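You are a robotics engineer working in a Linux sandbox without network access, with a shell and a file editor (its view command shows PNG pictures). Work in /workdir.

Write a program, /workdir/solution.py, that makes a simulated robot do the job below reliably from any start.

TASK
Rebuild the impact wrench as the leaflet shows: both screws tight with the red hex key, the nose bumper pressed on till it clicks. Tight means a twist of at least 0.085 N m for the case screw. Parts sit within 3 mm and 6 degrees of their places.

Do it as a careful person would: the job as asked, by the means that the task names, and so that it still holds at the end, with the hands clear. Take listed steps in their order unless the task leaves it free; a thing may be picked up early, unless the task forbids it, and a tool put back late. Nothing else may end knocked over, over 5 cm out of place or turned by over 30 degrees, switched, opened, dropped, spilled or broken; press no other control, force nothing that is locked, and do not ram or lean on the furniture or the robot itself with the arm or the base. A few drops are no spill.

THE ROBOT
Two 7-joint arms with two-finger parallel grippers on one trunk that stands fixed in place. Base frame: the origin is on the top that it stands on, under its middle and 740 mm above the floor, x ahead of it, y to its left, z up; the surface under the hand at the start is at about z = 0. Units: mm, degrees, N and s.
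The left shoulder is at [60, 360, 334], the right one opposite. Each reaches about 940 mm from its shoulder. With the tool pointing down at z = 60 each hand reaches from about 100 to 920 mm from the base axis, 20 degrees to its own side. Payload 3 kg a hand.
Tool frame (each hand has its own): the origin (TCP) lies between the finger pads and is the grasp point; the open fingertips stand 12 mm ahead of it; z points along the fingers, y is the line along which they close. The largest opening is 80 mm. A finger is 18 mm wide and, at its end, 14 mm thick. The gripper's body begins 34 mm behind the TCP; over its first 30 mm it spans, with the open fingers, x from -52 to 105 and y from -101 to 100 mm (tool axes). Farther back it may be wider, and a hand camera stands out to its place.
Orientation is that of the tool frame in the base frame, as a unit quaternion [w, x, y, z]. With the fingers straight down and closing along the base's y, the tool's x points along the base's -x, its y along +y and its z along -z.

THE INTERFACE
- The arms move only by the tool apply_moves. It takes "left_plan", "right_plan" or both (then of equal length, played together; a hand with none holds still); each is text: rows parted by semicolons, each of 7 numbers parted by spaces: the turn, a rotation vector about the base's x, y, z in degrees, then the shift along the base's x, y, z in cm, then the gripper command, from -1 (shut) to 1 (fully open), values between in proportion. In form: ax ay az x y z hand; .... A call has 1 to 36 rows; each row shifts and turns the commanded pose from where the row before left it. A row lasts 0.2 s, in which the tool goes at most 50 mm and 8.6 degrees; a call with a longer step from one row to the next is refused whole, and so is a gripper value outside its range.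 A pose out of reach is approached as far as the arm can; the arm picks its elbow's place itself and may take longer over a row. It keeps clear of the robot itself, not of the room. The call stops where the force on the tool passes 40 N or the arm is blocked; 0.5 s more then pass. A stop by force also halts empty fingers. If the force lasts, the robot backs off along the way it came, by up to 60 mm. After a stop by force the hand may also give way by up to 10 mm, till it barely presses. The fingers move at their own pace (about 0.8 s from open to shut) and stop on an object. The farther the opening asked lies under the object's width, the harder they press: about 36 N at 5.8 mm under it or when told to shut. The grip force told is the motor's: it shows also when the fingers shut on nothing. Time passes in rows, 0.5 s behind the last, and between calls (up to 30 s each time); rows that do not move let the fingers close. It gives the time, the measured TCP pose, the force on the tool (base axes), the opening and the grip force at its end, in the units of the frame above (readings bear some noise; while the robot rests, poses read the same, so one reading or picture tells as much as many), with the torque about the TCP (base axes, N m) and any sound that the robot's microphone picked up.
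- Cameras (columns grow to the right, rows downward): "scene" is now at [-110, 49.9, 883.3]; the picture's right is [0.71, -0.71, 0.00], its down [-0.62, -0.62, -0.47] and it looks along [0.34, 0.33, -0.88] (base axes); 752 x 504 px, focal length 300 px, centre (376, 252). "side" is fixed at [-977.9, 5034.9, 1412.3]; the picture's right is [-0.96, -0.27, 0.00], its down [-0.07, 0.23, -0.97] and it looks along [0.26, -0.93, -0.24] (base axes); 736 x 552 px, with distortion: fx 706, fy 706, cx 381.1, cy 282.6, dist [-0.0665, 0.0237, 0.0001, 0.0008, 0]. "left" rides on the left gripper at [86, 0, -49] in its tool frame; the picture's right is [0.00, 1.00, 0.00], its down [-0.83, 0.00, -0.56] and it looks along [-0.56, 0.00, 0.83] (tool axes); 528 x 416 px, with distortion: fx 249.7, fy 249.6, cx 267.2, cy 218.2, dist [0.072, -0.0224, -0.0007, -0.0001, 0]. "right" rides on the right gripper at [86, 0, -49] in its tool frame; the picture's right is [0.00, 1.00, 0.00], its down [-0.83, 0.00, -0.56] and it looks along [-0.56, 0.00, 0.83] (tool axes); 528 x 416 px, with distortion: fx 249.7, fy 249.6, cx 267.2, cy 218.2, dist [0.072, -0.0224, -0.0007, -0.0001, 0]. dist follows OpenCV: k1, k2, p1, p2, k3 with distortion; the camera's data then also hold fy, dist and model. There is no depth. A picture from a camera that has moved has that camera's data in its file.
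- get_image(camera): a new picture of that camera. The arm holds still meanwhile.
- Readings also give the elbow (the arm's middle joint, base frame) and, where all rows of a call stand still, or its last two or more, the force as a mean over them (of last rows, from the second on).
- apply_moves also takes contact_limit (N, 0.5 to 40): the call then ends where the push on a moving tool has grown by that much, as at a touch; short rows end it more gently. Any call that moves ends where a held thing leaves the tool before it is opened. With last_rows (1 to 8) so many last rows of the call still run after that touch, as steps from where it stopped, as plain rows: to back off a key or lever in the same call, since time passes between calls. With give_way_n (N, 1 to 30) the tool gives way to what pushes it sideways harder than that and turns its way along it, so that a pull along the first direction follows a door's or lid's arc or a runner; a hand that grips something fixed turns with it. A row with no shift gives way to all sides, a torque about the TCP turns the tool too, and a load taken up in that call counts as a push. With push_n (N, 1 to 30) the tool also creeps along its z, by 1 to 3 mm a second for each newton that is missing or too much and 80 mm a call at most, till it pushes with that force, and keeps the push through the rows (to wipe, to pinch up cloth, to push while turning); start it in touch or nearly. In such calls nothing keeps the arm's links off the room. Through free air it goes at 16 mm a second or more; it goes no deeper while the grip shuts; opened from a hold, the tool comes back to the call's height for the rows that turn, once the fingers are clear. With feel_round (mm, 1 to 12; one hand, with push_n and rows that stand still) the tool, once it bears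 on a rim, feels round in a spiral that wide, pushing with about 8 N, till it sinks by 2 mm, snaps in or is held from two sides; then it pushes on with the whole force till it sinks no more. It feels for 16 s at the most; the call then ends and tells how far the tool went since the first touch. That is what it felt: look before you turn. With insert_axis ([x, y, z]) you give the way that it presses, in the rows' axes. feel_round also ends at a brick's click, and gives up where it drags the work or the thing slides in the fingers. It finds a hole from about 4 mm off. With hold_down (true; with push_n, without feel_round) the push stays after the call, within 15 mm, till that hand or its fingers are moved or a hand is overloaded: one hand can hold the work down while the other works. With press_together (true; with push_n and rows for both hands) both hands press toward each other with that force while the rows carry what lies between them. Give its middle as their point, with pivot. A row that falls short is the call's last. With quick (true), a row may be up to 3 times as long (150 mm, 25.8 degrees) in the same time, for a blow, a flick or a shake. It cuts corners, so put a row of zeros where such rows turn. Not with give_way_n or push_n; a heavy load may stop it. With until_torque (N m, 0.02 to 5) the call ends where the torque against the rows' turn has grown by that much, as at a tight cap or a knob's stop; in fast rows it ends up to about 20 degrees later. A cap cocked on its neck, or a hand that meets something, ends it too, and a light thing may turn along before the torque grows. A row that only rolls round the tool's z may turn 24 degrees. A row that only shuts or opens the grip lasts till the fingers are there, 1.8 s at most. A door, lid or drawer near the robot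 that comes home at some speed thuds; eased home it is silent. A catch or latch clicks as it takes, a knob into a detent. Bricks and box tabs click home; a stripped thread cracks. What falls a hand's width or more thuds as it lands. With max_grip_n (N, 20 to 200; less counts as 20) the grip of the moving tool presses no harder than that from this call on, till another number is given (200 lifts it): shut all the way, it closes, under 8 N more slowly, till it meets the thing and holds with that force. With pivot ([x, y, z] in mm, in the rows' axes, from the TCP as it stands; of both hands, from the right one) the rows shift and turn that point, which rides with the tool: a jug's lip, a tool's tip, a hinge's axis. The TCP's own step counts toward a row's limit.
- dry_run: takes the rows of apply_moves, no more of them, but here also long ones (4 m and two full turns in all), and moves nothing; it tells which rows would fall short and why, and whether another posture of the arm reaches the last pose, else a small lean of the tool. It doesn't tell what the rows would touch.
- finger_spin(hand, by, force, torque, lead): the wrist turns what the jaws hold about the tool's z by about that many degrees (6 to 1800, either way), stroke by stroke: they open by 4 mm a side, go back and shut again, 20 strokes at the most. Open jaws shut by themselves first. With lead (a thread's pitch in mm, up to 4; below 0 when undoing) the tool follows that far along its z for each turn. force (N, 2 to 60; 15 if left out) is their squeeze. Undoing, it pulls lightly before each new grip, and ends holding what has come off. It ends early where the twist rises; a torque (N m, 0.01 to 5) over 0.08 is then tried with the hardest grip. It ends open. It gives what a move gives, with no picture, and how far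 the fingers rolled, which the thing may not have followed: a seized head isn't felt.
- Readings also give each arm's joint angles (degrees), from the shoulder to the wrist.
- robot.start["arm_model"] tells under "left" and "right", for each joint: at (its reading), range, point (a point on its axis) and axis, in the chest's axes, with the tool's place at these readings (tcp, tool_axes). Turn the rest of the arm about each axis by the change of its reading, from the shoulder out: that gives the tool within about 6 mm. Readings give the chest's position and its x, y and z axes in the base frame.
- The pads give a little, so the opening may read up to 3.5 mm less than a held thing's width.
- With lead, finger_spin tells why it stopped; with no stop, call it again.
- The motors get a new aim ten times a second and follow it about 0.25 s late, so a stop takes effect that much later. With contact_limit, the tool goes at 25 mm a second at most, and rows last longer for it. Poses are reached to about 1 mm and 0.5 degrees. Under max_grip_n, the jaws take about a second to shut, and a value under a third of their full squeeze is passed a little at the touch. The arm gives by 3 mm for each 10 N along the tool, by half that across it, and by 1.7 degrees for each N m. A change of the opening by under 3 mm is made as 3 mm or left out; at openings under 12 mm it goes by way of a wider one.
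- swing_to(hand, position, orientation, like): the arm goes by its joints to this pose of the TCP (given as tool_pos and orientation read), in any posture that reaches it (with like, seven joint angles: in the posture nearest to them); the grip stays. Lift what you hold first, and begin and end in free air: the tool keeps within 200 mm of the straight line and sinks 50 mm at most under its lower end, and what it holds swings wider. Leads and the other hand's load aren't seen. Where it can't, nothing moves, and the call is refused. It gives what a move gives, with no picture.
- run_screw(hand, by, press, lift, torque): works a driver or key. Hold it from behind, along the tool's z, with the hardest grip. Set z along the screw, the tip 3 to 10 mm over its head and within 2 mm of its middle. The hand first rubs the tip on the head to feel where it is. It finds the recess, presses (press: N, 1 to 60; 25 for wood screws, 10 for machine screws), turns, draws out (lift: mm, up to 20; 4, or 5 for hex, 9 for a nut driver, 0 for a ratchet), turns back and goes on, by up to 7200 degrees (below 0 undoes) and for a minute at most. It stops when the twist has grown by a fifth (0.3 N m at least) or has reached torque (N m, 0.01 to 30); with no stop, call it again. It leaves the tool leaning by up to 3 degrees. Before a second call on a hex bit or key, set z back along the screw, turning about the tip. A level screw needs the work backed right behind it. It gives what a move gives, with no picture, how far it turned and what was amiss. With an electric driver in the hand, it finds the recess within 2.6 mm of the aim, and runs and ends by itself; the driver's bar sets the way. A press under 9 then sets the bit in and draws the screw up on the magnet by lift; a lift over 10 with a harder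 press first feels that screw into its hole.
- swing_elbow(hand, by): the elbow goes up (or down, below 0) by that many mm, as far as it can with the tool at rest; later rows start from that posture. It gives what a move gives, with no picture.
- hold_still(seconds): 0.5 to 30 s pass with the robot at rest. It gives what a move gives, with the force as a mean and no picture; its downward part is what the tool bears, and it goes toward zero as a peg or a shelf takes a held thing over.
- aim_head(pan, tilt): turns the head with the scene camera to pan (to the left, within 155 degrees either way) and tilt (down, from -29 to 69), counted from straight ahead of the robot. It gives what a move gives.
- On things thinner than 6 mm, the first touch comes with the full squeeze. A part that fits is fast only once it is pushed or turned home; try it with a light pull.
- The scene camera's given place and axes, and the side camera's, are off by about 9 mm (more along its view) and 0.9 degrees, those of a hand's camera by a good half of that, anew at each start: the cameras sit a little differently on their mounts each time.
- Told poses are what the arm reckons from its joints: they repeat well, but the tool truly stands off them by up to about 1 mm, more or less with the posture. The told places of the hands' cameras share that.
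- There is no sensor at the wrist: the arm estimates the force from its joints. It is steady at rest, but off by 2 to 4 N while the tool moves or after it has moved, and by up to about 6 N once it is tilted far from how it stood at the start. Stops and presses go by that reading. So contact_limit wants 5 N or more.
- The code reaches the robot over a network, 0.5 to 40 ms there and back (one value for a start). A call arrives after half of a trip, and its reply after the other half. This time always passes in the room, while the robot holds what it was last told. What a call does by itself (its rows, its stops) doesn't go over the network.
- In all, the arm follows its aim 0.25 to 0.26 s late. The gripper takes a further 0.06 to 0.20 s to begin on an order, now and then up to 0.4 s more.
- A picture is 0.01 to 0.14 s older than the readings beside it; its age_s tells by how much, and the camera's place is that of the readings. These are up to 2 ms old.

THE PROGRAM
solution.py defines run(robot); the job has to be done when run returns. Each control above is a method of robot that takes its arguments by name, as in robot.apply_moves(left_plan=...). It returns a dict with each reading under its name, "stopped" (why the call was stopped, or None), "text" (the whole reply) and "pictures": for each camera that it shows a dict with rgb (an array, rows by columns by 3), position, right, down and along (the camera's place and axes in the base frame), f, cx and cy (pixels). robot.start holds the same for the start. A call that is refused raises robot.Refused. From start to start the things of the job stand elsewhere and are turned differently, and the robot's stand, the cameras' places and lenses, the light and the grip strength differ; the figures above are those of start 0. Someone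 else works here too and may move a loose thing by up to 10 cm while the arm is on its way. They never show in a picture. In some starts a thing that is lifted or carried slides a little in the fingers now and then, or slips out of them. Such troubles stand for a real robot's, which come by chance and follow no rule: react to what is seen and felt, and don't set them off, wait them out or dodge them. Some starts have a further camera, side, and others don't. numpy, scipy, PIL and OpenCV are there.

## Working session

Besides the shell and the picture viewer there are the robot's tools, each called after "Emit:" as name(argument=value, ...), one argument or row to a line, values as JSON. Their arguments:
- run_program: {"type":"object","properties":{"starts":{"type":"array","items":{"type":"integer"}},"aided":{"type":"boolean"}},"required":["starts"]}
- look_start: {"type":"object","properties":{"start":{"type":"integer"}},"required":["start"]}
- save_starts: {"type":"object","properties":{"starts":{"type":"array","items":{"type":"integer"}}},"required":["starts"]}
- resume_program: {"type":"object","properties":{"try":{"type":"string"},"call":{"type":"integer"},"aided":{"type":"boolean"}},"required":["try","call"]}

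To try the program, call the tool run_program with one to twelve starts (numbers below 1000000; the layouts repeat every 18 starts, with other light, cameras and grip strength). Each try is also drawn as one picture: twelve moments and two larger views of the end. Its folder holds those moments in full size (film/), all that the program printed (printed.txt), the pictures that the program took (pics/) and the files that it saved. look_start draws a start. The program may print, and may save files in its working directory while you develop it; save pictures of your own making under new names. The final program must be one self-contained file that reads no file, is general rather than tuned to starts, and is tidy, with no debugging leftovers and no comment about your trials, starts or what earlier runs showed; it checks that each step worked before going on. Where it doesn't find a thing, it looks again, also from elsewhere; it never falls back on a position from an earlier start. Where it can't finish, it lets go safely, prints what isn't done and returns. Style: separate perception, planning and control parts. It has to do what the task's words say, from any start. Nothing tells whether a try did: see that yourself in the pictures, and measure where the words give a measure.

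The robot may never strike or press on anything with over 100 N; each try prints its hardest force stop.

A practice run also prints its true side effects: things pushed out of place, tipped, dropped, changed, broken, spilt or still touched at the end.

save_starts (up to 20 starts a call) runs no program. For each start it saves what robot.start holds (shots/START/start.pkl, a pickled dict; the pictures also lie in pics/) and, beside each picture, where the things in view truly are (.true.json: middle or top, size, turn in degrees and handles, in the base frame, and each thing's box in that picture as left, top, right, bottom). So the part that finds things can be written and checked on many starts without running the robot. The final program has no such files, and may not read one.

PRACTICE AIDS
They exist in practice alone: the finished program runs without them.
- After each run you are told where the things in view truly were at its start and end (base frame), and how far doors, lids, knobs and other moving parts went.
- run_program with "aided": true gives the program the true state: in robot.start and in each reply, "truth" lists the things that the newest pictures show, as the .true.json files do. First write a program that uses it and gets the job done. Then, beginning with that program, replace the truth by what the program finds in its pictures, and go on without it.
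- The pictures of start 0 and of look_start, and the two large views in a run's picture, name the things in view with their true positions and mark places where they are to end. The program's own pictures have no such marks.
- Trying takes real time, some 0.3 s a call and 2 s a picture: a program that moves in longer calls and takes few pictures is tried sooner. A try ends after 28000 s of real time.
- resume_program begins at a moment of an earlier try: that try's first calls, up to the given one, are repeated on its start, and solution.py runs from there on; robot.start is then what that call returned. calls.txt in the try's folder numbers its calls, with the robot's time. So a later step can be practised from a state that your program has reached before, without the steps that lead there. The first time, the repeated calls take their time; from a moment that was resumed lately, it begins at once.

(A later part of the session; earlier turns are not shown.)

```bash
cd /workdir && ls && wc -l src/*.py && cat dev/mk.sh && cat dev/ed.py
```

```text
dev
m.png
m0.png
m1.png
m2.png
pics
runs
shots
solution.py
src
start0
   102 src/a_head.py
   234 src/b_parts.py
   178 src/b_shapes.py
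   174 src/c_eyes.py
   287 src/c_vision.py
   634 src/d_plan.py
   140 src/e_ctrl.py
   444 src/f_work.py
  2193 total
#!/bin/bash
# mk.sh [extra...] : traced build
cd /workdir; cat src/a_head.py src/b_shapes.py src/b_parts.py src/c_vision.py src/c_eyes.py src/d_plan.py src/e_ctrl.py src/f_work.py dev/trace.py $(for e in "$@"; do echo dev/$e.py; done) > solution.py; python3 -c "import ast;ast.parse(open('solution.py').read())"
V='/workdir/src/c_vision.py'; Y='/workdir/src/c_eyes.py'; W='/workdir/src/f_work.py'; C='/workdir/src/e_ctrl.py'; P='/workdir/src/d_plan.py'; B='/workdir/src/b_parts.py'; S='/workdir/src/b_shapes.py'; A='/workdir/src/a_head.py'; T='/workdir/dev/trace.py'
def sub(f,a,b,n=1):
    s=open(f).read(); assert s.count(a)>=1,(f,a); open(f,'w').write(s.replace(a,b) if n==0 else s.replace(a,b,n))
def span(f,a,z,b):
    """replace from a up to (not including) z; z None = to the end"""
    s=open(f).read(); i=s.index(a); j=len(s) if z is None else s.index(z,i+1); open(f,'w').write(s[:i]+b+s[j:])
```

```bash
cd /workdir && cat src/f_work.py
```

```text
class Mover:
    """Moves the arms through the air, and takes things and puts them down."""

    def __init__(self, robot):
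        self.link = Link(robot)
        self.hands = {side: Hand(self.link, side) for side in OTHER}
        self.bench = Bench()
        self.planner = Planner(self.hands, self.bench)
        self.eyes = Eyes(self.link, self.bench)

    def travel(self, hand, joints, tool=None):
        other = self.hands[OTHER[hand.side]]
        load = load_of(hand.load.kind, hand.load.grip) if hand.load else ()
        room, body = self.bench.room(), other.planner.body(other.joints)
        way = (hand.planner.way(hand.joints, joints, [Bench.COVER, room], body, load, 120)
               or hand.planner.way(hand.joints, joints, [room], body, load))
        if way is None:
            raise Trouble(f"the {hand.side} arm has no free way")
        for stop in way[:-1]:
            hand.swing(stop)
        hand.swing(way[-1], tool)

    def park(self, hand, joints=ArmPlanner.PARKS[0]):
        if np.abs(hand.joints - joints).max() > 10:
            self.travel(hand, joints)

    def go(self, reach):
        self.park(self.hands[OTHER[reach.side]], reach.park)
        self.travel(self.hands[reach.side], reach.joints, reach.hover)

    def rise(self, hand, height):
        """Go up till the fingers, or what they hold, are at that height, or as far as the arm can."""
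        lowest = hand.held_pose[2, 3] if hand.load else hand.pose[2, 3] - FINGERTIP
        targets = [raised(hand.pose, share * (height - lowest)) for share in (1, 0.7, 0.4, 0.2)]
        for target in targets if height > lowest + 5 else []:
            if hand.can_glide(target):
                hand.glide(target)
                return

    def inspect(self, hand, thing):
        """Look at a loose thing from above, if the arm can. Whether it is still there."""
        for distance, slant in ((200, 10), (200, 30), (280, 20)):
            reach = self.planner.looking(hand.side, thing.pose[:3, 3], distance + thing.kind.height, slant)
            if reach:
                self.go(reach)
                return self.eyes.find(hand, thing, others=True)
        return True

    def grasp(self, thing, reach):
        """Try one grip. Whether the thing is now held; it is not if it was not where it was thought to be."""
        hand, kind = self.hands[reach.side], thing.kind
        grip = inverse(thing.pose) @ reach.tool
        camera_looks_flat = (reach.tool @ MOUNT)[2, 2] > -0.7
        if camera_looks_flat and not self.inspect(hand, thing):
            return False
        self.go(reach)
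        hand.set_fingers(kind.opening)
        for close in (False, True):
            if close:
                hand.glide(backed_off(thing.pose @ grip, kind.close_look))
            there = self.eyes.find(hand, thing, others=not close)
            tool = thing.pose @ grip
            if not there or self.planner.hand_cost([tool, backed_off(tool, 35)], kind.opening, self.bench.room(thing), 1.5) is None:
                self.rise(hand, 120)
                return False
        if not hand.can_glide(tool):
            self.rise(hand, 120)
            raise Trouble("the grip is out of reach")
        if not hand.glide(tool, step=5, contact_limit=8)["stopped"]:
            hand.settle(tool)
            if hand.shut_on(thing):
                self.bench.things.remove(thing)
                self.bench.carried.add(kind.part)
                hand.glide(raised(hand.pose, kind.sunk + 5), step=10)
                self.rise(hand, max(120, self.bench.height_at(thing.pose) + 15))
                return True
        hand.glide(backed_off(tool, kind.close_look))
        self.rise(hand, 120)
        raise Trouble(f"the fingers did not get round the {kind.name}")

    def take(self, thing, seat=None):
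        """Take a thing, if need be after getting it, or what is in the way, to a free place. Gives the hand."""
        failed = []
        for _ in range(10):
            if thing not in self.bench.things:
                raise Gone(thing.kind, thing.pose)
            reach = self.planner.taking(thing, seat, failed)
            if reach is None:
                self.make_room(thing, seat, failed)
                continue
            try:
                if self.grasp(thing, reach):
                    return self.hands[reach.side]
            except Trouble:
                failed.append(reach)
        raise Trouble(f"could not take the {thing.kind.name}")

    def make_room(self, thing, seat, failed):
        """Move a thing that cannot be taken for its seat, or else what is in the way of that, to a free place."""
        if seat and thing.kind not in (WASHER, SCREW) and self.planner.taking(thing, None, failed):
            return self.set_down(self.take(thing), seat)
        blocker = self.planner.blocker(thing, failed)
        if blocker is None:
            raise Trouble(f"there is no room for the hand round the {thing.kind.name}")
        self.set_down(self.take(blocker))

    def bring(self, hand, seat):
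        """Carry the held thing to above its seat. Gives the pose that it is to have there."""
        failed = []
        for _ in range(5):
            reach = self.planner.placing(hand.side, hand.load.thing, hand.load.grip, seat, failed)
            if reach is None:
                break
            try:
                self.go(reach)
                if hand.can_glide(reach.tool):
                    return reach.tool @ inverse(hand.load.grip)
            except Trouble:
                pass
            failed.append(reach)
        raise Trouble(f"could not bring the {hand.load.kind.name} to its place")

    def line_up(self, hand, seat):
        """Hold the thing just over its seat, going by what the camera sees. Gives the tool's pose at the seat."""
        for _ in range(3):
            goal, grip = self.bring(hand, seat), hand.load.grip
            target = self.eyes.aim(hand, goal, seat.landmark)
            if length(turn_between(grip, hand.load.grip)) < 5:
                hand.glide(raised(target, seat.entry + 5), step=10)
                target = self.eyes.aim(hand, goal, seat.landmark)
            if length(turn_between(grip, hand.load.grip)) < 5:
                hand.glide(raised(target, seat.entry + 3))
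                hand.settle(raised(target, seat.entry + 3))
                return target
            self.rise(hand, seat.pose[2, 3] + seat.top + 20)
        raise Trouble(f"the {hand.load.kind.name} keeps turning in the fingers")

    def draw_out(self, hand, seat):
        """Lift the held thing clear of its seat, unless it sticks. A long one may have been levered round: look at it."""
        if hand.glide(raised(hand.pose, max(0, seat.pose[2, 3] + seat.entry + 6 - hand.held_pose[2, 3])), step=6)["stopped"]:
            raise Gone(self.let_go(hand, hand.held_pose).kind, seat.pose)
        views = []
        for _ in range(3 if hand.load.kind in (SCREW, KEY) else 0):
            self.rise(hand, hand.held_pose[2, 3] + 25)
            views.append(self.eyes.look(hand))
        if views:
            self.eyes.refind_grip(views, hand)
        self.rise(hand, seat.pose[2, 3] + seat.top + 10)

    def is_home(self, hand, depth):
        """Whether the held thing has gone down to a depth. It may have slid in the fingers on the way."""
        if hand.held_pose[2, 3] - depth > 3.5:
            self.eyes.correct_grip(self.eyes.look(hand), hand)
        return -5 < hand.held_pose[2, 3] - depth < 3.5

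    def insert(self, hand, seat):
        """Lower the held thing into its seat, slowly where it may touch. Gives its pose there."""
        depth = seat.pose[2, 3]
        for _ in range(3):
            mouth = target = self.line_up(hand, seat)
            if seat.ends:
                miss = min(moved(self.bench.plate, seat.ends) - (mouth @ inverse(hand.load.grip))[:3, 3], key=length)
                target = shifted(mouth, miss * min(1, 4 / length(miss)))
            hand.glide(raised(mouth, max(seat.entry - 4, 4)), raised(target, 4), raised(target, -3),
                       step=(1.3, 2.5, 1.0), contact_limit=6)
            if hand.held_pose[2, 3] - depth > 2:
                hand.play(np.zeros((5, 6)), push_n=7, insert_axis=[0, 0, -1])
            if not self.is_home(hand, depth):
                hand.play(np.zeros((3, 6)), push_n=10, feel_round=3, insert_axis=[0, 0, -1])
            if self.is_home(hand, depth):
                return standing((*hand.held_pose[:2, 3], depth), yaw_of(hand.held_pose))
            self.draw_out(hand, seat)
        raise Trouble(f"the {hand.load.kind.name} does not go in")

    def let_go(self, hand, where):
        """Open the fingers and lift them clear. Gives the thing that they held."""
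        thing, hand.load = hand.load.thing, None
        thing.pose = where
        hand.set_fingers(thing.kind.release)
        hand.glide(raised(hand.pose, 15), step=8)
        self.rise(hand, max(125, self.bench.height_at(where) + 25, where[2, 3] + thing.kind.height + 25))
        return thing

    def put(self, hand, seat):
        """Leave the held thing loose at a place on the bench or in its holder."""
        thing = self.let_go(hand, self.insert(hand, seat))
        self.bench.things.append(thing)
        if not self.eyes.find(hand, thing):
            raise Gone(thing.kind, thing.pose)

    def set_down(self, hand, then=None):
        seat = self.planner.spare_seat(hand, then)
        if seat is None:
            raise Trouble(f"there is no free place for the {hand.load.kind.name}")
        self.put(hand, seat)

    def lay_down(self, hand):
        """Lower the held thing, however it lies in the fingers, till it meets a free place of the bench."""
        kind = hand.load.kind
        for seat in self.planner.free_places(hand.side, hand.load.thing):
            reach = self.planner.hovering([hand.side], raised(seat.pose, kind.height + 40))
            if reach:
                self.go(reach)
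                hand.glide(raised(reach.tool, FINGERTIP - reach.tool[2, 3]), step=3, contact_limit=6)
                self.let_go(hand, seat.pose)
                raise Gone(kind, seat.pose)

    def right(self, thing):
        """Take a fallen part, pass it to the other hand, which takes it by its top, and stand it on a free place."""
        giver, part = self.take(thing), thing.kind.part
        taker, reaches = self.hands[OTHER[giver.side]], self.planner.meeting(giver)
        if reaches is None:
            raise Trouble("the hands cannot meet")
        give, take = reaches
        self.go(give)
        self.travel(taker, take.joints, take.hover)
        taker.set_fingers(part.opening)
        passed = Thing(part, giver.held_pose @ thing.kind.shape.rest)
        if taker.glide(backed_off(take.tool, 40), take.tool, step=(20, 5), contact_limit=8)["stopped"] or not taker.shut_on(passed):
            taker.glide(take.hover)
            raise Trouble(f"the {part.name} could not be passed on")
        passed.pose, giver.load = None, None
        giver.set_fingers(thing.kind.opening)
        giver.glide(backed_off(giver.pose, 90), step=10)
        self.set_down(taker)

    def put_back(self):
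        """Leave what the hands hold where it was taken from, or else on the bench."""
        for hand in self.hands.values():
            try:
                if hand.load:
                    self.put(hand, home_of(hand.load.thing))
            except Trouble:
                if hand.load:
                    self.lay_down(hand)


class Worker(Mover):
    """Does the steps of the job."""

    SPOTS = [("left", 400, 400), ("left", 390, 100), ("left", 190, -60), ("left", 270, -330),
             ("right", 400, -280), ("right", 380, -20), ("right", 180, 150), ("right", 280, 400)]
    TWIST = 0.15

    def __init__(self, robot):
        super().__init__(robot)
        self.key_home = KEY_HOME

    def views_of(self, spots, slant=0):
        """Pictures of places on the bench, from high above."""
        views = []
        for side, x, y in spots:
            hand, reach = self.hands[side], self.planner.looking(side, (x, y, 0), 340, slant)
            if reach:
                self.go(reach)
                if hand.gap < 70:
                    hand.set_fingers(80)
                views.append(self.eyes.look(hand))
        return views

    def calibrate(self, hand):
        """Picture the plate from three sides, turning only the last joint, to true the hand's camera."""
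        for height in (110, 135):
            reach = self.planner.hovering([hand.side], raised(self.bench.plate, height))
            if reach:
                self.park(self.hands[OTHER[hand.side]], reach.park)
                views = []
                for roll in sorted((-160, -45, 75), reverse=hand.joints[6] > -45):
                    self.travel(hand, np.r_[reach.joints[:6], roll])
                    views.append(self.eyes.look(hand))
                if self.eyes.true_camera(views):
                    return
        raise Trouble(f"the {hand.side} camera does not show the motor's plate well")

    def survey(self):
        """Learn how the cameras sit and where all things are."""
        views = self.views_of(self.SPOTS)
        for camera in self.eyes.cameras.values():
            self.eyes.place_camera([view for view in views if view.source is camera])
        if not self.eyes.find_fixtures(views):
            views += self.views_of(self.SPOTS, slant=20)
            if not self.eyes.find_fixtures(views):
                raise Trouble("the jig, the rack or the leaflet is not to be seen")
        for side in ("right", "left"):
            self.calibrate(self.hands[side])
        self.eyes.take_stock(views)
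        self.search()
        rack_yaw = yaw_of(self.bench.fixtures[RACK])
        for washer in self.bench.loose(WASHER):
            self.bench.fixtures[STAND] = standing((*washer.pose[:2, 3], 0), rack_yaw)
        for key in self.bench.loose(KEY):
            self.key_home = replace(KEY_HOME, pose=standing(KEY_HOLE, yaw_of(key.pose) - rack_yaw))

    def search(self, place=None):
        """Look for the parts that are missing: round the place where one was last, then all over the bench."""
        rounds = [(self.SPOTS, 0), (self.SPOTS, 20)]
        if place is not None:
            x, y = place[:2, 3]
            rounds.insert(0, ([("left" if y > 0 else "right", x, y)], 0))
        for spots, slant in rounds:
            if self.bench.missing():
                self.eyes.take_stock(self.views_of(spots, slant))

    def fetch(self, kind, seat):
        """Have a part of a kind in a grip that suits a seat. Gives the hand."""
        for hand in self.hands.values():
            if hand.load and hand.load.kind is kind and self.planner.can_place(hand, seat):
                return hand
        self.put_back()
        if not self.bench.loose(kind):
            self.search()
        if not self.bench.loose(kind):
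            raise Trouble(f"the {kind.name} is not to be seen")
        return self.take(min(self.bench.loose(kind), key=lambda thing: apart(thing.pose, seat.pose)), seat)

    def confirm(self, hand, kind, where):
        """Look, from several sides if need be, whether a part sits at a pose. If so, gives it as a fitted thing."""
        seen = self.eyes.seated(hand, kind, where)
        for bearing in (90, 210):
            reach = seen is None and self.planner.looking(hand.side, where[:3, 3], kind.height + 190, 30,
                                                          yaw_of(hand.pose) + bearing + np.array([0, -30, 30]))
            if reach:
                self.go(reach)
                seen = self.eyes.seated(hand, kind, where)
        if seen is None:
            return None
        self.bench.things.append(Thing(kind, seen, fitted=True))
        return self.bench.things[-1]

    def leave_seated(self, hand, seat, where):
        """Let go of a part in its seat, and make sure that it sits there. Gives the part."""
        kind = self.let_go(hand, where).kind
        thing = self.confirm(hand, kind, raised(where, -seat.drop))
        if thing is None:
            raise Gone(kind, where)
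        return thing

    def fit(self, kind, seat):
        """Put a part in its seat, unless it has got there by itself. If it sits askew, put it in once more."""
        seat = self.bench.resolve(seat)
        hand = self.hands["left" if seat.pose[1, 3] > 0 else "right"]
        thing = kind in self.bench.missing() and self.confirm(hand, kind, raised(seat.pose, -seat.drop))
        for _ in range(2):
            if thing and seat.admits(thing.pose):
                return
            if thing:
                thing.fitted = False
            hand = self.fetch(kind, seat)
            thing = self.leave_seated(hand, seat, self.insert(hand, seat))

    def tighten(self, seat):
        """Turn a screw in with the key till the twist rises. A key that jams beside the head feels alike, so do it twice."""
        seat, stops = self.bench.resolve(seat), 0
        for _ in range(20):
            hand = self.fetch(KEY, seat)
            self.line_up(hand, seat)
            reply = hand.call("run_screw", hand=hand.side, by=4000, press=10, lift=5, torque=self.TWIST)
            end = hand.pose
            hand.glide(backed_off(end, 10), step=4)
            self.draw_out(hand, seat)
            tip = end @ inverse(hand.load.grip)
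            if reply.get("turned", 0) > 100:
                stops = 0
            if "twist" in (reply["stopped"] or "") and 6 < seat.pose[2, 3] - tip[2, 3] < 17 and apart(tip, seat.pose) < 8:
                stops += 1
            if stops == 2:
                return
        raise Trouble("a screw does not come tight")

    def return_key(self):
        seat = self.bench.resolve(self.key_home)
        if not any(apart(key.pose, seat.pose) < 10 for key in self.bench.loose(KEY)):
            self.put(self.fetch(KEY, seat), seat)

    def press_bumper(self):
        """Put the bumper over the nose, and press on its rim with the fingertips, harder each time, till it clicks."""
        seat = self.bench.resolve(NOSE)
        if BUMPER not in self.bench.missing():
            hand = self.fetch(BUMPER, seat)
            self.link.sounds.clear()
            self.let_go(hand, self.insert(hand, seat))
        reach = self.planner.hovering(list(OTHER), raised(seat.pose, 60), 45)
        if reach is None:
            raise Trouble("the nose is out of reach")
        hand = self.hands[reach.side]
        self.go(reach)
        hand.set_fingers(BUMPER.width - 8)
        above = self.eyes.drift(self.eyes.look(hand), seat.landmark, [(BUMPER.shape, seat.pose)]) @ reach.tool
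        rim = raised(above, BUMPER.height + FINGERTIP - 60)
        hand.glide(raised(rim, 14), raised(rim, -3), step=(10, 1.2), contact_limit=6)
        for force in (16, 22, 29):
            if not self.link.clicked:
                hand.play(np.zeros((8, 6)), push_n=force)
        if not self.link.clicked:
            hand.glide(raised(rim, -14), step=0.5, contact_limit=36)
        hand.glide(above, step=10)
        if not (self.link.clicked and self.confirm(hand, BUMPER, seat.pose)):
            raise Trouble("the nose bumper does not click on")

    def persist(self, step):
        """Do a step. After a mishap, put things in order and do it again."""
        mishap = None
        for _ in range(6):
            try:
                if isinstance(mishap, Gone):
                    for hand in self.hands.values():
                        self.rise(hand, 130)
                    self.search(mishap.place)
                elif mishap:
                    self.put_back()
                return step()
            except (Gone, Trouble) as error:
                mishap = error
        raise Trouble(str(mishap))

    def withdraw(self):
        """Let go of what is still held, and lift the hands clear."""
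        for move in (self.put_back, *(partial(self.rise, hand, 330) for hand in self.hands.values())):
            try:
                move()
            except (Gone, Trouble) as error:
                print(f"While leaving: {error}")

    def steps(self):
        """The job, as words and what does them."""
        return [("find the parts", self.survey),
                *((f"fit a {kind.name}", partial(self.fit, kind, seat)) for kind, seat in ASSEMBLY),
                *(("tighten a case screw", partial(self.tighten, seat)) for seat in SCREW_HEADS),
                ("put the key back", self.return_key),
                ("press the nose bumper on", self.press_bumper)]


def run(robot):
    worker = Worker(robot)
    steps = worker.steps()
    try:
        while steps:
            worker.persist(steps[0][1])
            steps.pop(0)
    except Trouble as trouble:
        print(f"Stopped because {trouble}. Not done: {'; '.join(words for words, _ in steps)}.")
    worker.withdraw()
```

```bash
cd /workdir && cat src/d_plan.py
```

```text
# =============================================================================
# Planning
# =============================================================================

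def joint_turns(axis, angles):
    """Rotation matrices about y or z, one for each angle."""
    c, s = np.cos(np.radians(angles)), np.sin(np.radians(angles))
    o, i = np.zeros_like(c), np.ones_like(c)
    rows = [c, o, s, o, i, o, -s, o, c] if axis == "y" else [c, -s, o, s, c, o, o, o, i]
    return np.stack(rows, -1).reshape(np.shape(angles) + (3, 3))


class Kinematics:
    """One arm. With all joints at zero it points straight up, its axes along z and y in turn."""

    AXES = "zyzyzyz"

    def __init__(self, model, chest):
        frame, points, signs = np.eye(4), [], []
        for point, axis, reading, name in zip(model["point"], model["axis"], model["at"], self.AXES):
            points.append(moved(frame, point))
            signs.append(np.sign((frame[:3, :3] @ axis)["xyz".index(name)]))
            undo = pose(point, -reading * np.array(axis) / length(axis)) @ pose(-np.array(point))
            frame = frame @ undo
        self.signs = np.array(signs)
        self.range = np.array(model["range"], float)
        self.shoulder = points[0] + chest
        flat = np.array([1, 0, 1])
        self.upper = (points[3] - points[0]) * flat
        self.fore = (points[5] - points[3]) * flat
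        self.wrist = (moved(frame, model["tcp"]) - points[5]) * flat

    def links(self, joints):
        """Orientations and origins of the seven links, for many postures. The last is the tool."""
        angles = np.atleast_2d(joints) * self.signs
        turn, place, links = np.eye(3), np.tile(self.shoulder, (len(angles), 1)), []
        for index, axis in enumerate(self.AXES):
            offset = {3: self.upper, 4: self.fore, 6: self.wrist}.get(index)
            if offset is not None:
                place = place + turn @ offset
            turn = turn @ joint_turns(axis, angles[:, index])
            links.append((turn, place))
        return links

    def tool(self, joints):
        turn, place = self.links(joints)[6]
        matrix = pose(place[0])
        matrix[:3, :3] = turn[0]
        return matrix

    def margin(self, joints):
        """How far the nearest joint is from its end."""
        return np.minimum(joints - self.range[:, 0], self.range[:, 1] - joints).min(-1)

    def postures(self, tool, step=3.0):
        """The postures that reach a pose, sampled along the range of the last joint."""
        q7 = np.arange(self.range[6, 0] + 1, self.range[6, 1], step) * self.signs[6]
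        hand = tool[:3, :3] @ joint_turns("z", -q7)
        back = np.einsum("nji,nj->ni", hand, self.shoulder - (tool[:3, 3] - hand @ self.wrist))
        upper, fore = length(self.upper), length(self.fore)
        straight = np.arctan2(self.upper[0], self.upper[2]) - np.arctan2(self.fore[0], self.fore[2])
        found = []
        with np.errstate(invalid="ignore", divide="ignore"):
            bend = np.arccos((length(back) ** 2 - upper ** 2 - fore ** 2) / (2 * upper * fore))
            q4 = np.degrees(straight + bend)
            seen = -joint_turns("y", -q4) @ self.upper - self.fore
            spread = np.arccos(seen[:, 2] / np.hypot(back[:, 0], back[:, 2]))
            for side in (1, -1):
                q6 = np.degrees(side * spread - np.arctan2(back[:, 0], back[:, 2]))
                level = np.einsum("nij,nj->ni", joint_turns("y", q6), back)
                q5 = np.degrees(np.arctan2(0, seen[:, 0]) - np.arctan2(level[:, 1], level[:, 0]))
                lower = joint_turns("y", q4) @ joint_turns("z", q5) @ joint_turns("y", q6)
                arm = hand @ lower.transpose(0, 2, 1)
                for lean in (1, -1):
                    q1 = np.degrees(np.arctan2(lean * arm[:, 1, 2], lean * arm[:, 0, 2]))
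                    q2 = lean * np.degrees(np.arccos(arm[:, 2, 2]))
                    q3 = np.degrees(np.arctan2(lean * arm[:, 2, 1], -lean * arm[:, 2, 0]))
                    found.append(np.stack([q1, q2, q3, q4, wrapped(q5), wrapped(q6), q7], -1) * self.signs)
            found = np.concatenate(found)
            return found[self.margin(found) > 1]

    def follow(self, joints, tool):
        """The posture that the arm slides into on a straight way to a pose, or None."""
        joints = np.array(joints, float)
        for _ in range(150):
            links = self.links(joints)
            now = self.tool(joints)
            error = np.r_[tool[:3, 3] - now[:3, 3], 200 * np.radians(turn_between(now, tool))]
            if length(error) < 0.3:
                return joints
            axes = np.array([turn[0][:, "xyz".index(name)] for (turn, _), name in zip(links, self.AXES)])
            axes *= self.signs[:, None]
            arms = now[:3, 3] - np.array([place[0] for _, place in links])
            jacobian = np.r_[np.cross(axes, arms).T, 200 * axes.T]
            error *= min(1, 20 / length(error))
            joints += np.degrees(jacobian.T @ np.linalg.solve(jacobian @ jacobian.T + 25 * np.eye(6), error))
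            if self.margin(joints) < 0.5:
                return None
        return None


def along(start, end, radius, count):
    return [(*point, radius) for point in np.linspace(start, end, count)]


# Spheres (x, y, z, radius) that cover the links, in the links' own frames.
LINK_SPHERES = {
    0: along((0, 0, -270), (0, 0, -60), 65, 5) + along((0, -70, 0), (0, 70, 0), 62, 3),
    2: along((0, 0, 110), (0, 0, 240), 62, 3) + along((82, -55, 316), (82, 55, 316), 58, 3),
    4: along((0, 0, -290), (0, 0, -190), 58, 3) + along((0, -5, 0), (0, 80, 0), 50, 3)
       + along((0, 70, -140), (0, 85, -70), 35, 2),
    5: along((-88, 0, -35), (-88, 0, 60), 48, 3),
    6: along((0, -80, -85), (0, 80, -85), 27, 7) + along((0, -82, -55), (0, 82, -55), 25, 7)
       + along((-33, 0, -62), (88, 0, -55), 22, 5) + along((0, -65, -120), (0, 65, -120), 26, 2)
       + along((0, -40, -12), (0, 40, -12), 24, 3),
}
FINGERTIP = 12.0
PALM = 34.0


def box_points(low, high, step=7.0):
    """Points on the faces of a box."""
    ticks = [np.linspace(a, b, int(np.ceil((b - a) / step)) + 1) for a, b in zip(low, high)]
    grid = np.stack(np.meshgrid(*ticks), -1).reshape(-1, 3)
    return grid[(np.isclose(grid, low) | np.isclose(grid, high)).any(1)]


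def finger_boxes(gap):
    """Boxes (low corner, high corner) round the fingers, in the tool frame."""
    half = gap / 2
    one = [((-9, half, -8), (9, half + 14, FINGERTIP)), ((-10.5, half, -PALM), (10.5, half + 26, -8))]
    return one + [((a[0], -b[1], a[2]), (b[0], -a[1], b[2])) for a, b in one]


HAND_BODY = np.concatenate([box_points((-24, -102, -62), (24, 102, -PALM), 10),
                            box_points((-53, -20, -62), (-24, 20, -42), 10),
                            box_points((64, -18, -62), (94, 18, -PALM), 10),
                            box_points((94, -18, -70), (108, 18, -50), 10)])


def hand_points(gap):
    return np.concatenate([HAND_BODY] + [box_points(*box) for box in finger_boxes(gap)])


class Room:
    """What stands on the bench, as upright columns with rounded corners."""

    def __init__(self, columns):
        self.columns = np.array(columns, float).reshape(-1, 7)

    def distance(self, points, far=60.0):
        """From each point to the nearest column, or far if none is nearer."""
        flat = points.reshape(-1, 3)
        nearest = np.full(len(flat), float(far))
        low, high = flat.min(0), flat.max(0)
        for x, y, yaw, half_x, half_y, radius, top in self.columns:
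            reach = np.hypot(half_x, half_y) + radius + far
            if top + far < low[2] or np.any(low[:2] > (x + reach, y + reach)) or np.any(high[:2] < (x - reach, y - reach)):
                continue
            c, s, _ = heading(yaw)
            dx, dy, over = flat[:, 0] - x, flat[:, 1] - y, flat[:, 2] - top
            u, v = np.abs(c * dx + s * dy) - half_x, np.abs(c * dy - s * dx) - half_y
            aside = np.hypot(np.maximum(u, 0), np.maximum(v, 0)) + np.minimum(np.maximum(u, v), 0) - radius
            gap = np.hypot(np.maximum(aside, 0), np.maximum(over, 0)) + np.minimum(np.maximum(aside, over), 0)
            nearest = np.minimum(nearest, gap)
        return nearest.reshape(points.shape[:-1])


@dataclass(eq=False)
class Thing:
    kind: Kind
    pose: np.ndarray
    fitted: bool = False


class Load:
    """A thing in the fingers: its pose in the tool frame when it was taken, and its slide since then."""

    def __init__(self, thing, taken):
        self.thing, self.kind, self.taken, self.slide = thing, thing.kind, taken, np.zeros(6)
        self.touch = pose((0, 0, 6), (0, np.degrees(np.arctan2(-taken[0, 2], -taken[2, 2])), 0))

    def place(self, slide):
        """Its pose in the tool frame after a slide. The slide's origin is where the pads touch, its z points down."""
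        return self.touch @ pose(slide[:3], slide[3:]) @ inverse(self.touch) @ self.taken

    @property
    def grip(self):
        """The pose of the tool in the thing's frame."""
        return inverse(self.place(self.slide))


class Bench:
    """What is known of the places of things. A thing that a hand holds is not among them."""

    # Loose things may get moved, so ways through the air keep above the tallest of them.
    COVER = Room([(350, 50, 0, 300, 600, 0, 92)])
    # The wall behind the bench, the posts at its ends and what stands on the next benches.
    SHED = [(840, 0, 0, 100, 3000, 0, 3000), *((840, y, 0, 200, 300, 0, 3000) for y in (1000, -1000)),
            *((400, y, 0, 500, 450, 0, 260) for y in (1400, -1400))]
    FAR_SIDE = [(720 + 8.5 * step, 50, 0, 220 - 8.5 * step, 650, 0, 33 * (step + 1)) for step in range(8)]

    def __init__(self):
        self.fixtures = {}
        self.things = []
        self.carried = set()    # the kinds that have been in the fingers, and so may have fallen

    @property
    def plate(self):
        return self.fixtures[JIG]

    def resolve(self, seat):
        """A seat that is given in the frame of its base, in the robot's frame."""
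        where = next((where for shape, where in self.shapes(*self.loose()) if shape is seat.base), self.plate)
        return replace(seat, pose=where @ seat.pose, landmark=(seat.base, where))

    def loose(self, kind=None):
        return [thing for thing in self.things if not thing.fitted and kind in (None, thing.kind.part)]

    def missing(self):
        return [kind for kind, count in COUNTS.items() if sum(thing.kind.part is kind for thing in self.things) < count]

    def height_at(self, where, within=50):
        """The top of the parts that stand near a place."""
        return max([thing.pose[2, 3] + thing.kind.height for thing in self.things if apart(thing.pose, where) < within], default=0)

    def shapes(self, *without):
        """The shapes and poses of all that stands on the bench."""
        return [*self.fixtures.items(), *((thing.kind.shape, thing.pose) for thing in self.things if thing not in without)]

    def screens(self, where, *without):
        """The shapes and poses of what may hide a place from a hand's camera."""
        return [(shape, at) for shape, at in self.shapes(*without) if apart(at, where) < shape.reach + 90 and shape is not LEAFLET]

    def room(self, *without):
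        """All that is in the way. Till the leaflet is found, the whole far side of the bench counts as taken.

        What the things that are left out stand on counts as a little lower, so that the fingers may come near to it.
        """
        columns = [(*column[:6], column[6] - 3 * any(abs(column[6] - thing.pose[2, 3]) < 0.6 for thing in without))
                   for shape, where in self.shapes(*without) for column in shape.columns(where)]
        return Room(columns + self.SHED + ([] if LEAFLET in self.fixtures else self.FAR_SIDE))


@dataclass
class Seat:
    """Where a thing belongs. It meets the work when its foot is entry above there, and clears all at top."""
    pose: np.ndarray
    entry: float
    top: float
    period: float = 0       # the turn after which the thing fits again; 0 if it fits at any turn
    base: Shape = PLATE     # what the seat is on
    drop: float = 0         # how far the thing sinks once it is let go
    ends: tuple = ()        # points of the plate; it is to end at the nearest, drawing its base along
    straight: bool = False  # whether the fingers have to point along the thing
    landmark: tuple = None  # the shape and the pose of the base, once they are known

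    @property
    def hovers(self):
        return self.top + 22, self.top + 10, max(self.entry + 10, self.top - 25)

    def admits(self, where):
        """Whether a thing at this pose is near enough to the seat's, and turned as it should be."""
        turn = wrapped(yaw_of(where) - yaw_of(self.pose), self.period) if self.period else 0
        return apart(where, self.pose) < 4 and abs(turn) < 4


class ArmPlanner:
    """Chooses postures and ways for one arm that keep clear of the room and of the robot."""

    MAST = np.array(along((3, 0, 105), (-135, 0, 830), 26, 28) + along((-60, 0, 100), (60, 0, 100), 26, 5)
                    + [(0, 0, 35, 50)])
    PEDESTALS = Room([(60, y, 0, 0, 0, 91, 141) for y in (360, -360)])
    PARKS = [np.array([turn, -20, -80 - turn, 105, 0, 80, -60.0]) for turn in (40, 10, 70)]

    def __init__(self, kinematics):
        self.kinematics = kinematics
        self.random = np.random.default_rng(0)
        self.barred = []    # postures that the robot has refused to take

    def spheres(self, joints, load=()):
        """Centres, radii and links of the spheres that cover the arm and its load."""
        links = self.kinematics.links(joints)
        centres, radii, owners = [], [], []
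        for index, spheres in LINK_SPHERES.items():
            spheres = np.array(spheres + (list(load) if index == 6 else []), float)
            if index < 6:
                spheres[:, 1] *= self.kinematics.signs[0]
            turn, place = links[index]
            centres.append(np.einsum("nij,kj->nki", turn, spheres[:, :3]) + place[:, None])
            radii.append(spheres[:, 3])
            owners.append(np.full(len(spheres), index))
        return np.concatenate(centres, 1), np.concatenate(radii), np.concatenate(owners)

    def body(self, joints, with_hand=True):
        """The arm as spheres, for the other arm to avoid."""
        centres, radii, owners = self.spheres(joints)
        return np.c_[centres[0], radii][with_hand | (owners < 6)]

    def clearance(self, joints, room, other, load=(), with_hand=True):
        """The smallest gap round the arm in each posture. The robot guards itself, so its gaps count for more."""
        centres, radii, owners = self.spheres(joints, load)
        moving = (owners > 0) & (with_hand | (owners < 6))
        to_room = np.minimum(room.distance(centres[:, moving], 110), centres[:, moving, 2]) - radii[moving]
        outer, inner = owners >= 5, owners == 0
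< truncated lines 307-354 >
...= np.concatenate([np.linspace(a, b, int(np.abs(b - a).max() / 2) + 2) for a, b in zip(stops, stops[1:])])
            for room, gaps in zip(rooms, ends):
                needed = np.full(len(steps), 25.0)
                for posture, gap in zip((start, end), gaps):
                    needed = np.minimum(needed, gap - 3 + 0.4 * np.abs(steps - posture).max(1))
                if any(np.any(self.clearance(steps[some], room, other, load) < needed[some])
                       for some in (slice(0, None, 6), slice(None))):
                    return False
            return True

        if free(start, end):
            return [end]
        lifted = [[self.kinematics.follow(posture, raised(self.kinematics.tool(posture), by)) for by in (50, 110, 180)]
                  for posture in (start, end)]
        for first, second in zip(*lifted):
            for stops in ([first], [second], [first, second]):
                if all(stop is not None for stop in stops) and free(start, *stops, end):
                    return stops + [end]
        folded = [np.array([posture[0] + share * posture[2], -15, 0, 115, 0, 60, posture[6]])
                  for share in (1, 0) for posture in (start, (start + end) / 2, end)]
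        for stops in ([folded[1]], [folded[0]], [folded[2]], folded[0:3:2], [folded[4]], folded[3::2]):
            if self.kinematics.margin(np.array(stops)).min() > 5 and free(start, *stops, end):
                return stops + [end]
        low, high = self.kinematics.range.T + np.array([[8], [-8]])
        for attempt in range(attempts):
            shares = (0.5,) if attempt % 2 else (0.25, 0.75)
            stops = [np.clip(start + share * (end - start) + self.random.normal(0, 8 + attempt / 8, 7), low, high)
                     for share in shares]
            if self.clearance(np.array(stops), rooms[-1], other, load).min() > 25 and free(start, *stops, end):
                return stops + [end]
        return None


OTHER = {"left": "right", "right": "left"}
LEANS = (8, 14, 20, 27, 35, -8, -16, -24, -34, -45)


def grip_pose(thing, turn, lean, slide):
    """A pose of the tool in which it holds a thing.

    The fingers lean away from the camera by lean, and the thing lies slide off their middle, away from the camera.
    """
    cos, sin, _ = heading(lean)
    floor = max(thing.kind.floor, 0.7 - thing.pose[2, 3])
    rise = floor + FINGERTIP * cos + 9 * abs(sin)
    touch = (floor + min(thing.kind.height, floor + 18)) / 2
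    back = (rise - touch) * sin / cos + slide
    return thing.pose @ pointing_down((0, 0, rise) - back * heading(turn), turn) @ pose(turn=(0, -lean, 0))


def backed_off(tool, by):
    return tool @ pose((0, 0, -by))


def load_of(kind, grip):
    """Small spheres, in the tool frame, round the lower rims of a held thing."""
    rims = [corners[:len(corners) // 2:1 + len(corners) // 18] for corners in (solid.corners() for solid in kind.shape.solids)]
    return [(*point, 3) for point in moved(inverse(grip), np.concatenate(rims))]


@dataclass
class Reach:
    """How an arm gets to a pose: it swings to joints, where the tool is at hover, while the other arm is parked."""
    side: str
    tool: np.ndarray
    hover: np.ndarray
    joints: np.ndarray
    park: np.ndarray
    cost: float


class Planner:
    """Chooses the hand, the grip and the posture for taking and for placing things."""

    def __init__(self, hands, bench):
        self.hands, self.bench = hands, bench

    def hand_cost(self, tools, gap, room, least):
        """A cost for how near the hand comes to anything, or None if it comes nearer than least."""
        points = np.array([moved(tool, hand_points(gap)) for tool in tools])
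        near = room.distance(points).min()
        if near < least or points[..., 2].min() < 0.5 or ArmPlanner.PEDESTALS.distance(points).min() < 11:
            return None
        return 2.5 * max(0, 20 - near) + 80 * max(0, 0.3 - near)

    def reach(self, side, tool, hovers, room, after=()):
        """The best way for one arm to a pose, and on to those after it, from the first hover that serves, or None."""
        hand, idle = self.hands[side], self.hands[OTHER[side]]
        parks = sorted(ArmPlanner.PARKS, key=lambda park: np.abs(park - idle.joints).max())
        near_idle = length(tool[:2, 3] - idle.kinematics.shoulder[:2]) < 300
        best = None
        for lower, hover in enumerate(hovers):
            for other, park in enumerate(parks if near_idle else parks[:1]):
                extra = 8 * lower + 4 * bool(other) + 10 * (np.abs(park - idle.joints).max() > 40)
                if best and best.cost < extra + 5:
                    continue
                found = hand.planner.posture_for([hover, tool, *after], room, idle.planner.body(park), hand.joints)
                if found and (best is None or found[0] + extra < best.cost):
                    best = Reach(side, tool, hover, found[1], park, found[0] + extra)
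            if best:
                break
        return best

    @staticmethod
    def cheapest(options, solve, failed, best=None):
        """Solve (cost, side, tool) options, cheap ones first, passing over those like the ones that failed."""
        for cost, side, tool in sorted(options, key=lambda option: option[0]):
            if best and best.cost < cost + 8:
                break
            if any(side == bad.side and apart(tool, bad.tool) < 8 and length(turn_between(tool, bad.tool)) < 9
                   for bad in failed):
                continue
            found = solve(side, tool)
            if found:
                found.cost += cost
                best = found if best is None or found.cost < best.cost else best
        return best

    def grips(self, thing, room, lean):
        """The (cost, side, tool) options in which a hand fits round a thing."""
        kind, options = thing.kind, []
        styles = [(tilt, max(kind.slide, 3 * (tilt > 0))) for tilt in LEANS] if lean else [(0, kind.slide), (0, 4)]
        for tilt, slide in dict.fromkeys(styles):
            for turn in kind.turns or range(0, 360, 10 if lean else 15):
                tool = grip_pose(thing, turn, tilt, slide)
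                cost = self.hand_cost([tool, backed_off(tool, 35)], kind.opening, room, 3)
                if cost is not None:
                    cost += abs(tilt) + 20 * (lean or slide != kind.slide)
                    options += [(cost + self.bias(side, tool), side, tool) for side in self.hands]
        return options

    def taking(self, thing, seat=None, failed=(), without=()):
        """How to take a thing so that it can be put at its seat, if it has one, or None."""
        room = self.bench.room(thing, *without)

        def solve(side, tool):
            hovers = [backed_off(tool, by) for by in thing.kind.hovers]
            found = self.reach(side, tool, hovers, room, after=[raised(tool, thing.kind.sunk + 20)])
            if found and seat:
                then = self.placing(side, thing, inverse(thing.pose) @ tool, seat, first=True)
                if then is None:
                    return None
                found.cost += then.cost / 2
            return found

        best = self.cheapest(self.grips(thing, room, False), solve, failed)
        if (best is None or best.cost > 70) and thing.kind is not WASHER and not (seat and seat.straight):
            best = self.cheapest(self.grips(thing, room, True), solve, failed, best)
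        return best

    def blocker(self, thing, failed):
        """A loose neighbour that can be taken, and without which the thing can be taken too, or None."""
        neighbours = [other for other in self.bench.loose() if other is not thing and not other.kind.level]
        for other in sorted(neighbours, key=lambda other: apart(other.pose, thing.pose)):
            if apart(other.pose, thing.pose) < 200 and self.taking(thing, None, failed, [other]) and self.taking(other):
                return other
        return None

    def free_places(self, side, thing):
        """Seats on the bare bench with room all round, the handiest first."""
        x, y = np.meshgrid(np.arange(200, 501, 30), np.arange(-450, 551, 30))
        spots = np.c_[x.ravel(), y.ravel(), np.ones(x.size)]
        space = np.minimum(self.bench.room(thing).distance(spots, 200), ArmPlanner.PEDESTALS.distance(spots, 200) - 30)
        costs = [self.bias(side, pose(spot)) + 0.01 * length(spot[:2] - self.bench.plate[:2, 3]) + max(0, 130 - gap)
                 for spot, gap in zip(spots, space)]
        return [Seat(pose((*spots[index, :2], 0)), 6, 100) for index in np.argsort(costs)[:6]]

    def spare_seat(self, hand, then):
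        """The best place on the bench or in the rack from which a hand's load can be taken again for a seat, or None."""
        thing, costs = hand.load.thing, []
        holes = [seat for seat in map(self.bench.resolve, SPARE_HOLES) if not self.bench.height_at(seat.pose, 10)]
        for seat in holes if thing.kind in (KEY, SCREW) else self.free_places(hand.side, thing):
            down = self.placing(hand.side, thing, hand.load.grip, seat, first=True)
            up = down and self.taking(Thing(thing.kind, seat.pose), then)
            if up:
                costs.append((down.cost + up.cost, seat))
                if down.cost + up.cost < 35:
                    break
        return min(costs, key=lambda entry: entry[0], default=(0, None))[1]

    def looking(self, side, point, distance, slant=0.0, bearings=range(0, 360, 30), failed=()):
        """How to have a hand's camera look at a point from a distance, slant off the vertical, or None."""
        room, options = self.bench.room(), []
        for bearing in bearings:
            camera = pointing_down(point, bearing) @ pose(turn=(0, -slant, 0)) @ pose((0, 0, -distance), (0, 0, 90))
            tool = camera @ inverse(MOUNT)
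            if room.distance(moved(tool, hand_points(80))).min() > 35:
                options.append((0, side, tool))

        def solve(_, tool):
            found = self.reach(side, tool, [tool], room)
            if found and self.hands[side].planner.clearance(found.joints, room, self.idle_body(found)) > 25:
                return found
            return None

        return self.cheapest(options, solve, failed)

    def hovering(self, sides, where, sink=0):
        """How to hold one of these hands pointing down at a place from which it can sink that far, or None."""
        room = self.bench.room()
        options = [(0, side, pointing_down(where[:3, 3], yaw)) for side in sides for yaw in range(0, 360, 60)]
        return self.cheapest(options, lambda side, tool: self.reach(side, tool, [tool], room, [raised(tool, -sink)]), ())

    def meeting(self, giver):
        """How the other hand takes a fallen part from a hand, by its top. Gives the reaches of both, or None."""
        part, taker, room = giver.load.kind.part, self.hands[OTHER[giver.side]], self.bench.room()
        held = inverse(giver.load.kind.shape.rest) @ giver.load.grip
        giving = KDTree(moved(held, hand_points(giver.load.kind.opening)))
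        grips = [grip_pose(Thing(part, np.eye(4)), turn, 0, part.slide) for turn in part.turns or range(0, 360, 15)]
        grip = max(grips, key=lambda grip: giving.query(moved(grip, hand_points(part.opening)))[0].min())
        bearing, pairs = 90 if giver.side == "left" else -90, []
        for x, tilt, roll in product((380, 480), (20, 45, 70, 90), range(0, 360, 45)):
            tool = pointing_down((x, 0, 300), bearing) @ pose(turn=(0, -tilt, 0)) @ pose(turn=(0, 0, roll))
            offer = tool @ inverse(grip) @ held
            if offer[2, 2] > 0.2 or offer[1, 2] * bearing > 0:
                continue
            give = self.reach(giver.side, offer, [offer], room, [backed_off(offer, 90)])
            hover = backed_off(tool, 110)
            take = give and taker.planner.posture_for([hover, tool], room, giver.planner.body(give.joints, False), give.park)
            if take:
                pairs.append((give, Reach(taker.side, tool, hover, take[1], give.joints, take[0])))
        return min(pairs, key=lambda pair: pair[0].cost + pair[1].cost, default=None)

    def idle_body(self, reach):
        return self.hands[OTHER[reach.side]].planner.body(reach.park)

    def bias(self, side, tool):
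        """A small cost for poses that are not at a handy distance from the shoulder."""
        distance = length(tool[:2, 3] - self.hands[side].kinematics.shoulder[:2])
        return 0.1 * max(0, 330 - distance, distance - 650)

    def can_place(self, hand, seat):
        return self.placing(hand.side, hand.load.thing, hand.load.grip, seat, first=True) is not None

    def placing(self, side, thing, grip, seat, failed=(), first=False):
        """How to bring a held thing to its seat, or None."""
        if seat.straight and (tilt_of(grip) < 174 or grip[2, 3] > thing.kind.height):
            return None
        room = self.bench.room(thing)
        yaws = np.arange(0, 360, seat.period) if seat.period else np.arange(0, 360, 30) - yaw_of(grip)
        options = []
        for yaw in yaws:
            tool = seat.pose @ standing((0, 0, 0), yaw) @ grip
            cost = self.hand_cost([tool], thing.kind.release, room, 0.3 if first else -2)
            if cost is not None:
                options.append((cost, side, tool))

        def solve(_, tool):
            return self.reach(side, tool, [raised(tool, by) for by in seat.hovers], room)

        if first:
            for cost, _, tool in sorted(options, key=lambda option: option[0]):
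                found = solve(side, tool)
                if found:
                    found.cost += cost
                    return found
            return None
        return self.cheapest(options, solve, failed)


# The parts in the leaflet's order, each with its seat.
ASSEMBLY = [
    *((GEAR, Seat(standing(PIN_RADIUS * heading(bearing)), 12, 12)) for bearing in PIN_BEARINGS),
    (SPINDLE, Seat(standing((0, 0, 0)), 12, 12)),
    (SEAT, Seat(standing((0, 0, 16.7)), 51, 51)),
    (SPRING, Seat(standing((0, 0, 20)), 48, 48)),
    (HAMMER, Seat(standing((0, 0, 41), 90), 27, 27, 180)),
    (ANVIL, Seat(standing((0, 0, 20)), 8, 8, 180, base=HAMMER.shape)),
    (WASHER, Seat(standing((0, 0, 11)), 39, 39, base=ANVIL.shape, drop=3.5)),
    (CASE, Seat(standing((0, 0, 0), 90), 110, 110, 180)),
    *((SCREW, Seat(standing((x, 0, -1)), 60, 111, base=CASE.shape, ends=PLATE_HOLES)) for x in (HOLE_RADIUS, -HOLE_RADIUS)),
]
SCREW_HEADS = [Seat(standing((x, 0, 71)), 1, 39, base=CASE.shape, straight=True) for x in (HOLE_RADIUS, -HOLE_RADIUS)]
KEY_HOME = Seat(standing(KEY_HOLE), KEY.sunk, 75, 360, base=RACK)
SPARE_HOLES = [replace(KEY_HOME, pose=standing(hole, yaw)) for hole in SCREW_HOLES for yaw in range(0, 360, 30)]
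NOSE = Seat(standing((0, 0, 79)), 12, 31, base=CASE.shape)


def home_of(thing):
    """The place from which a held thing was taken."""
    return Seat(thing.pose, thing.kind.sunk, 75, 360 * bool(thing.kind.period))
```

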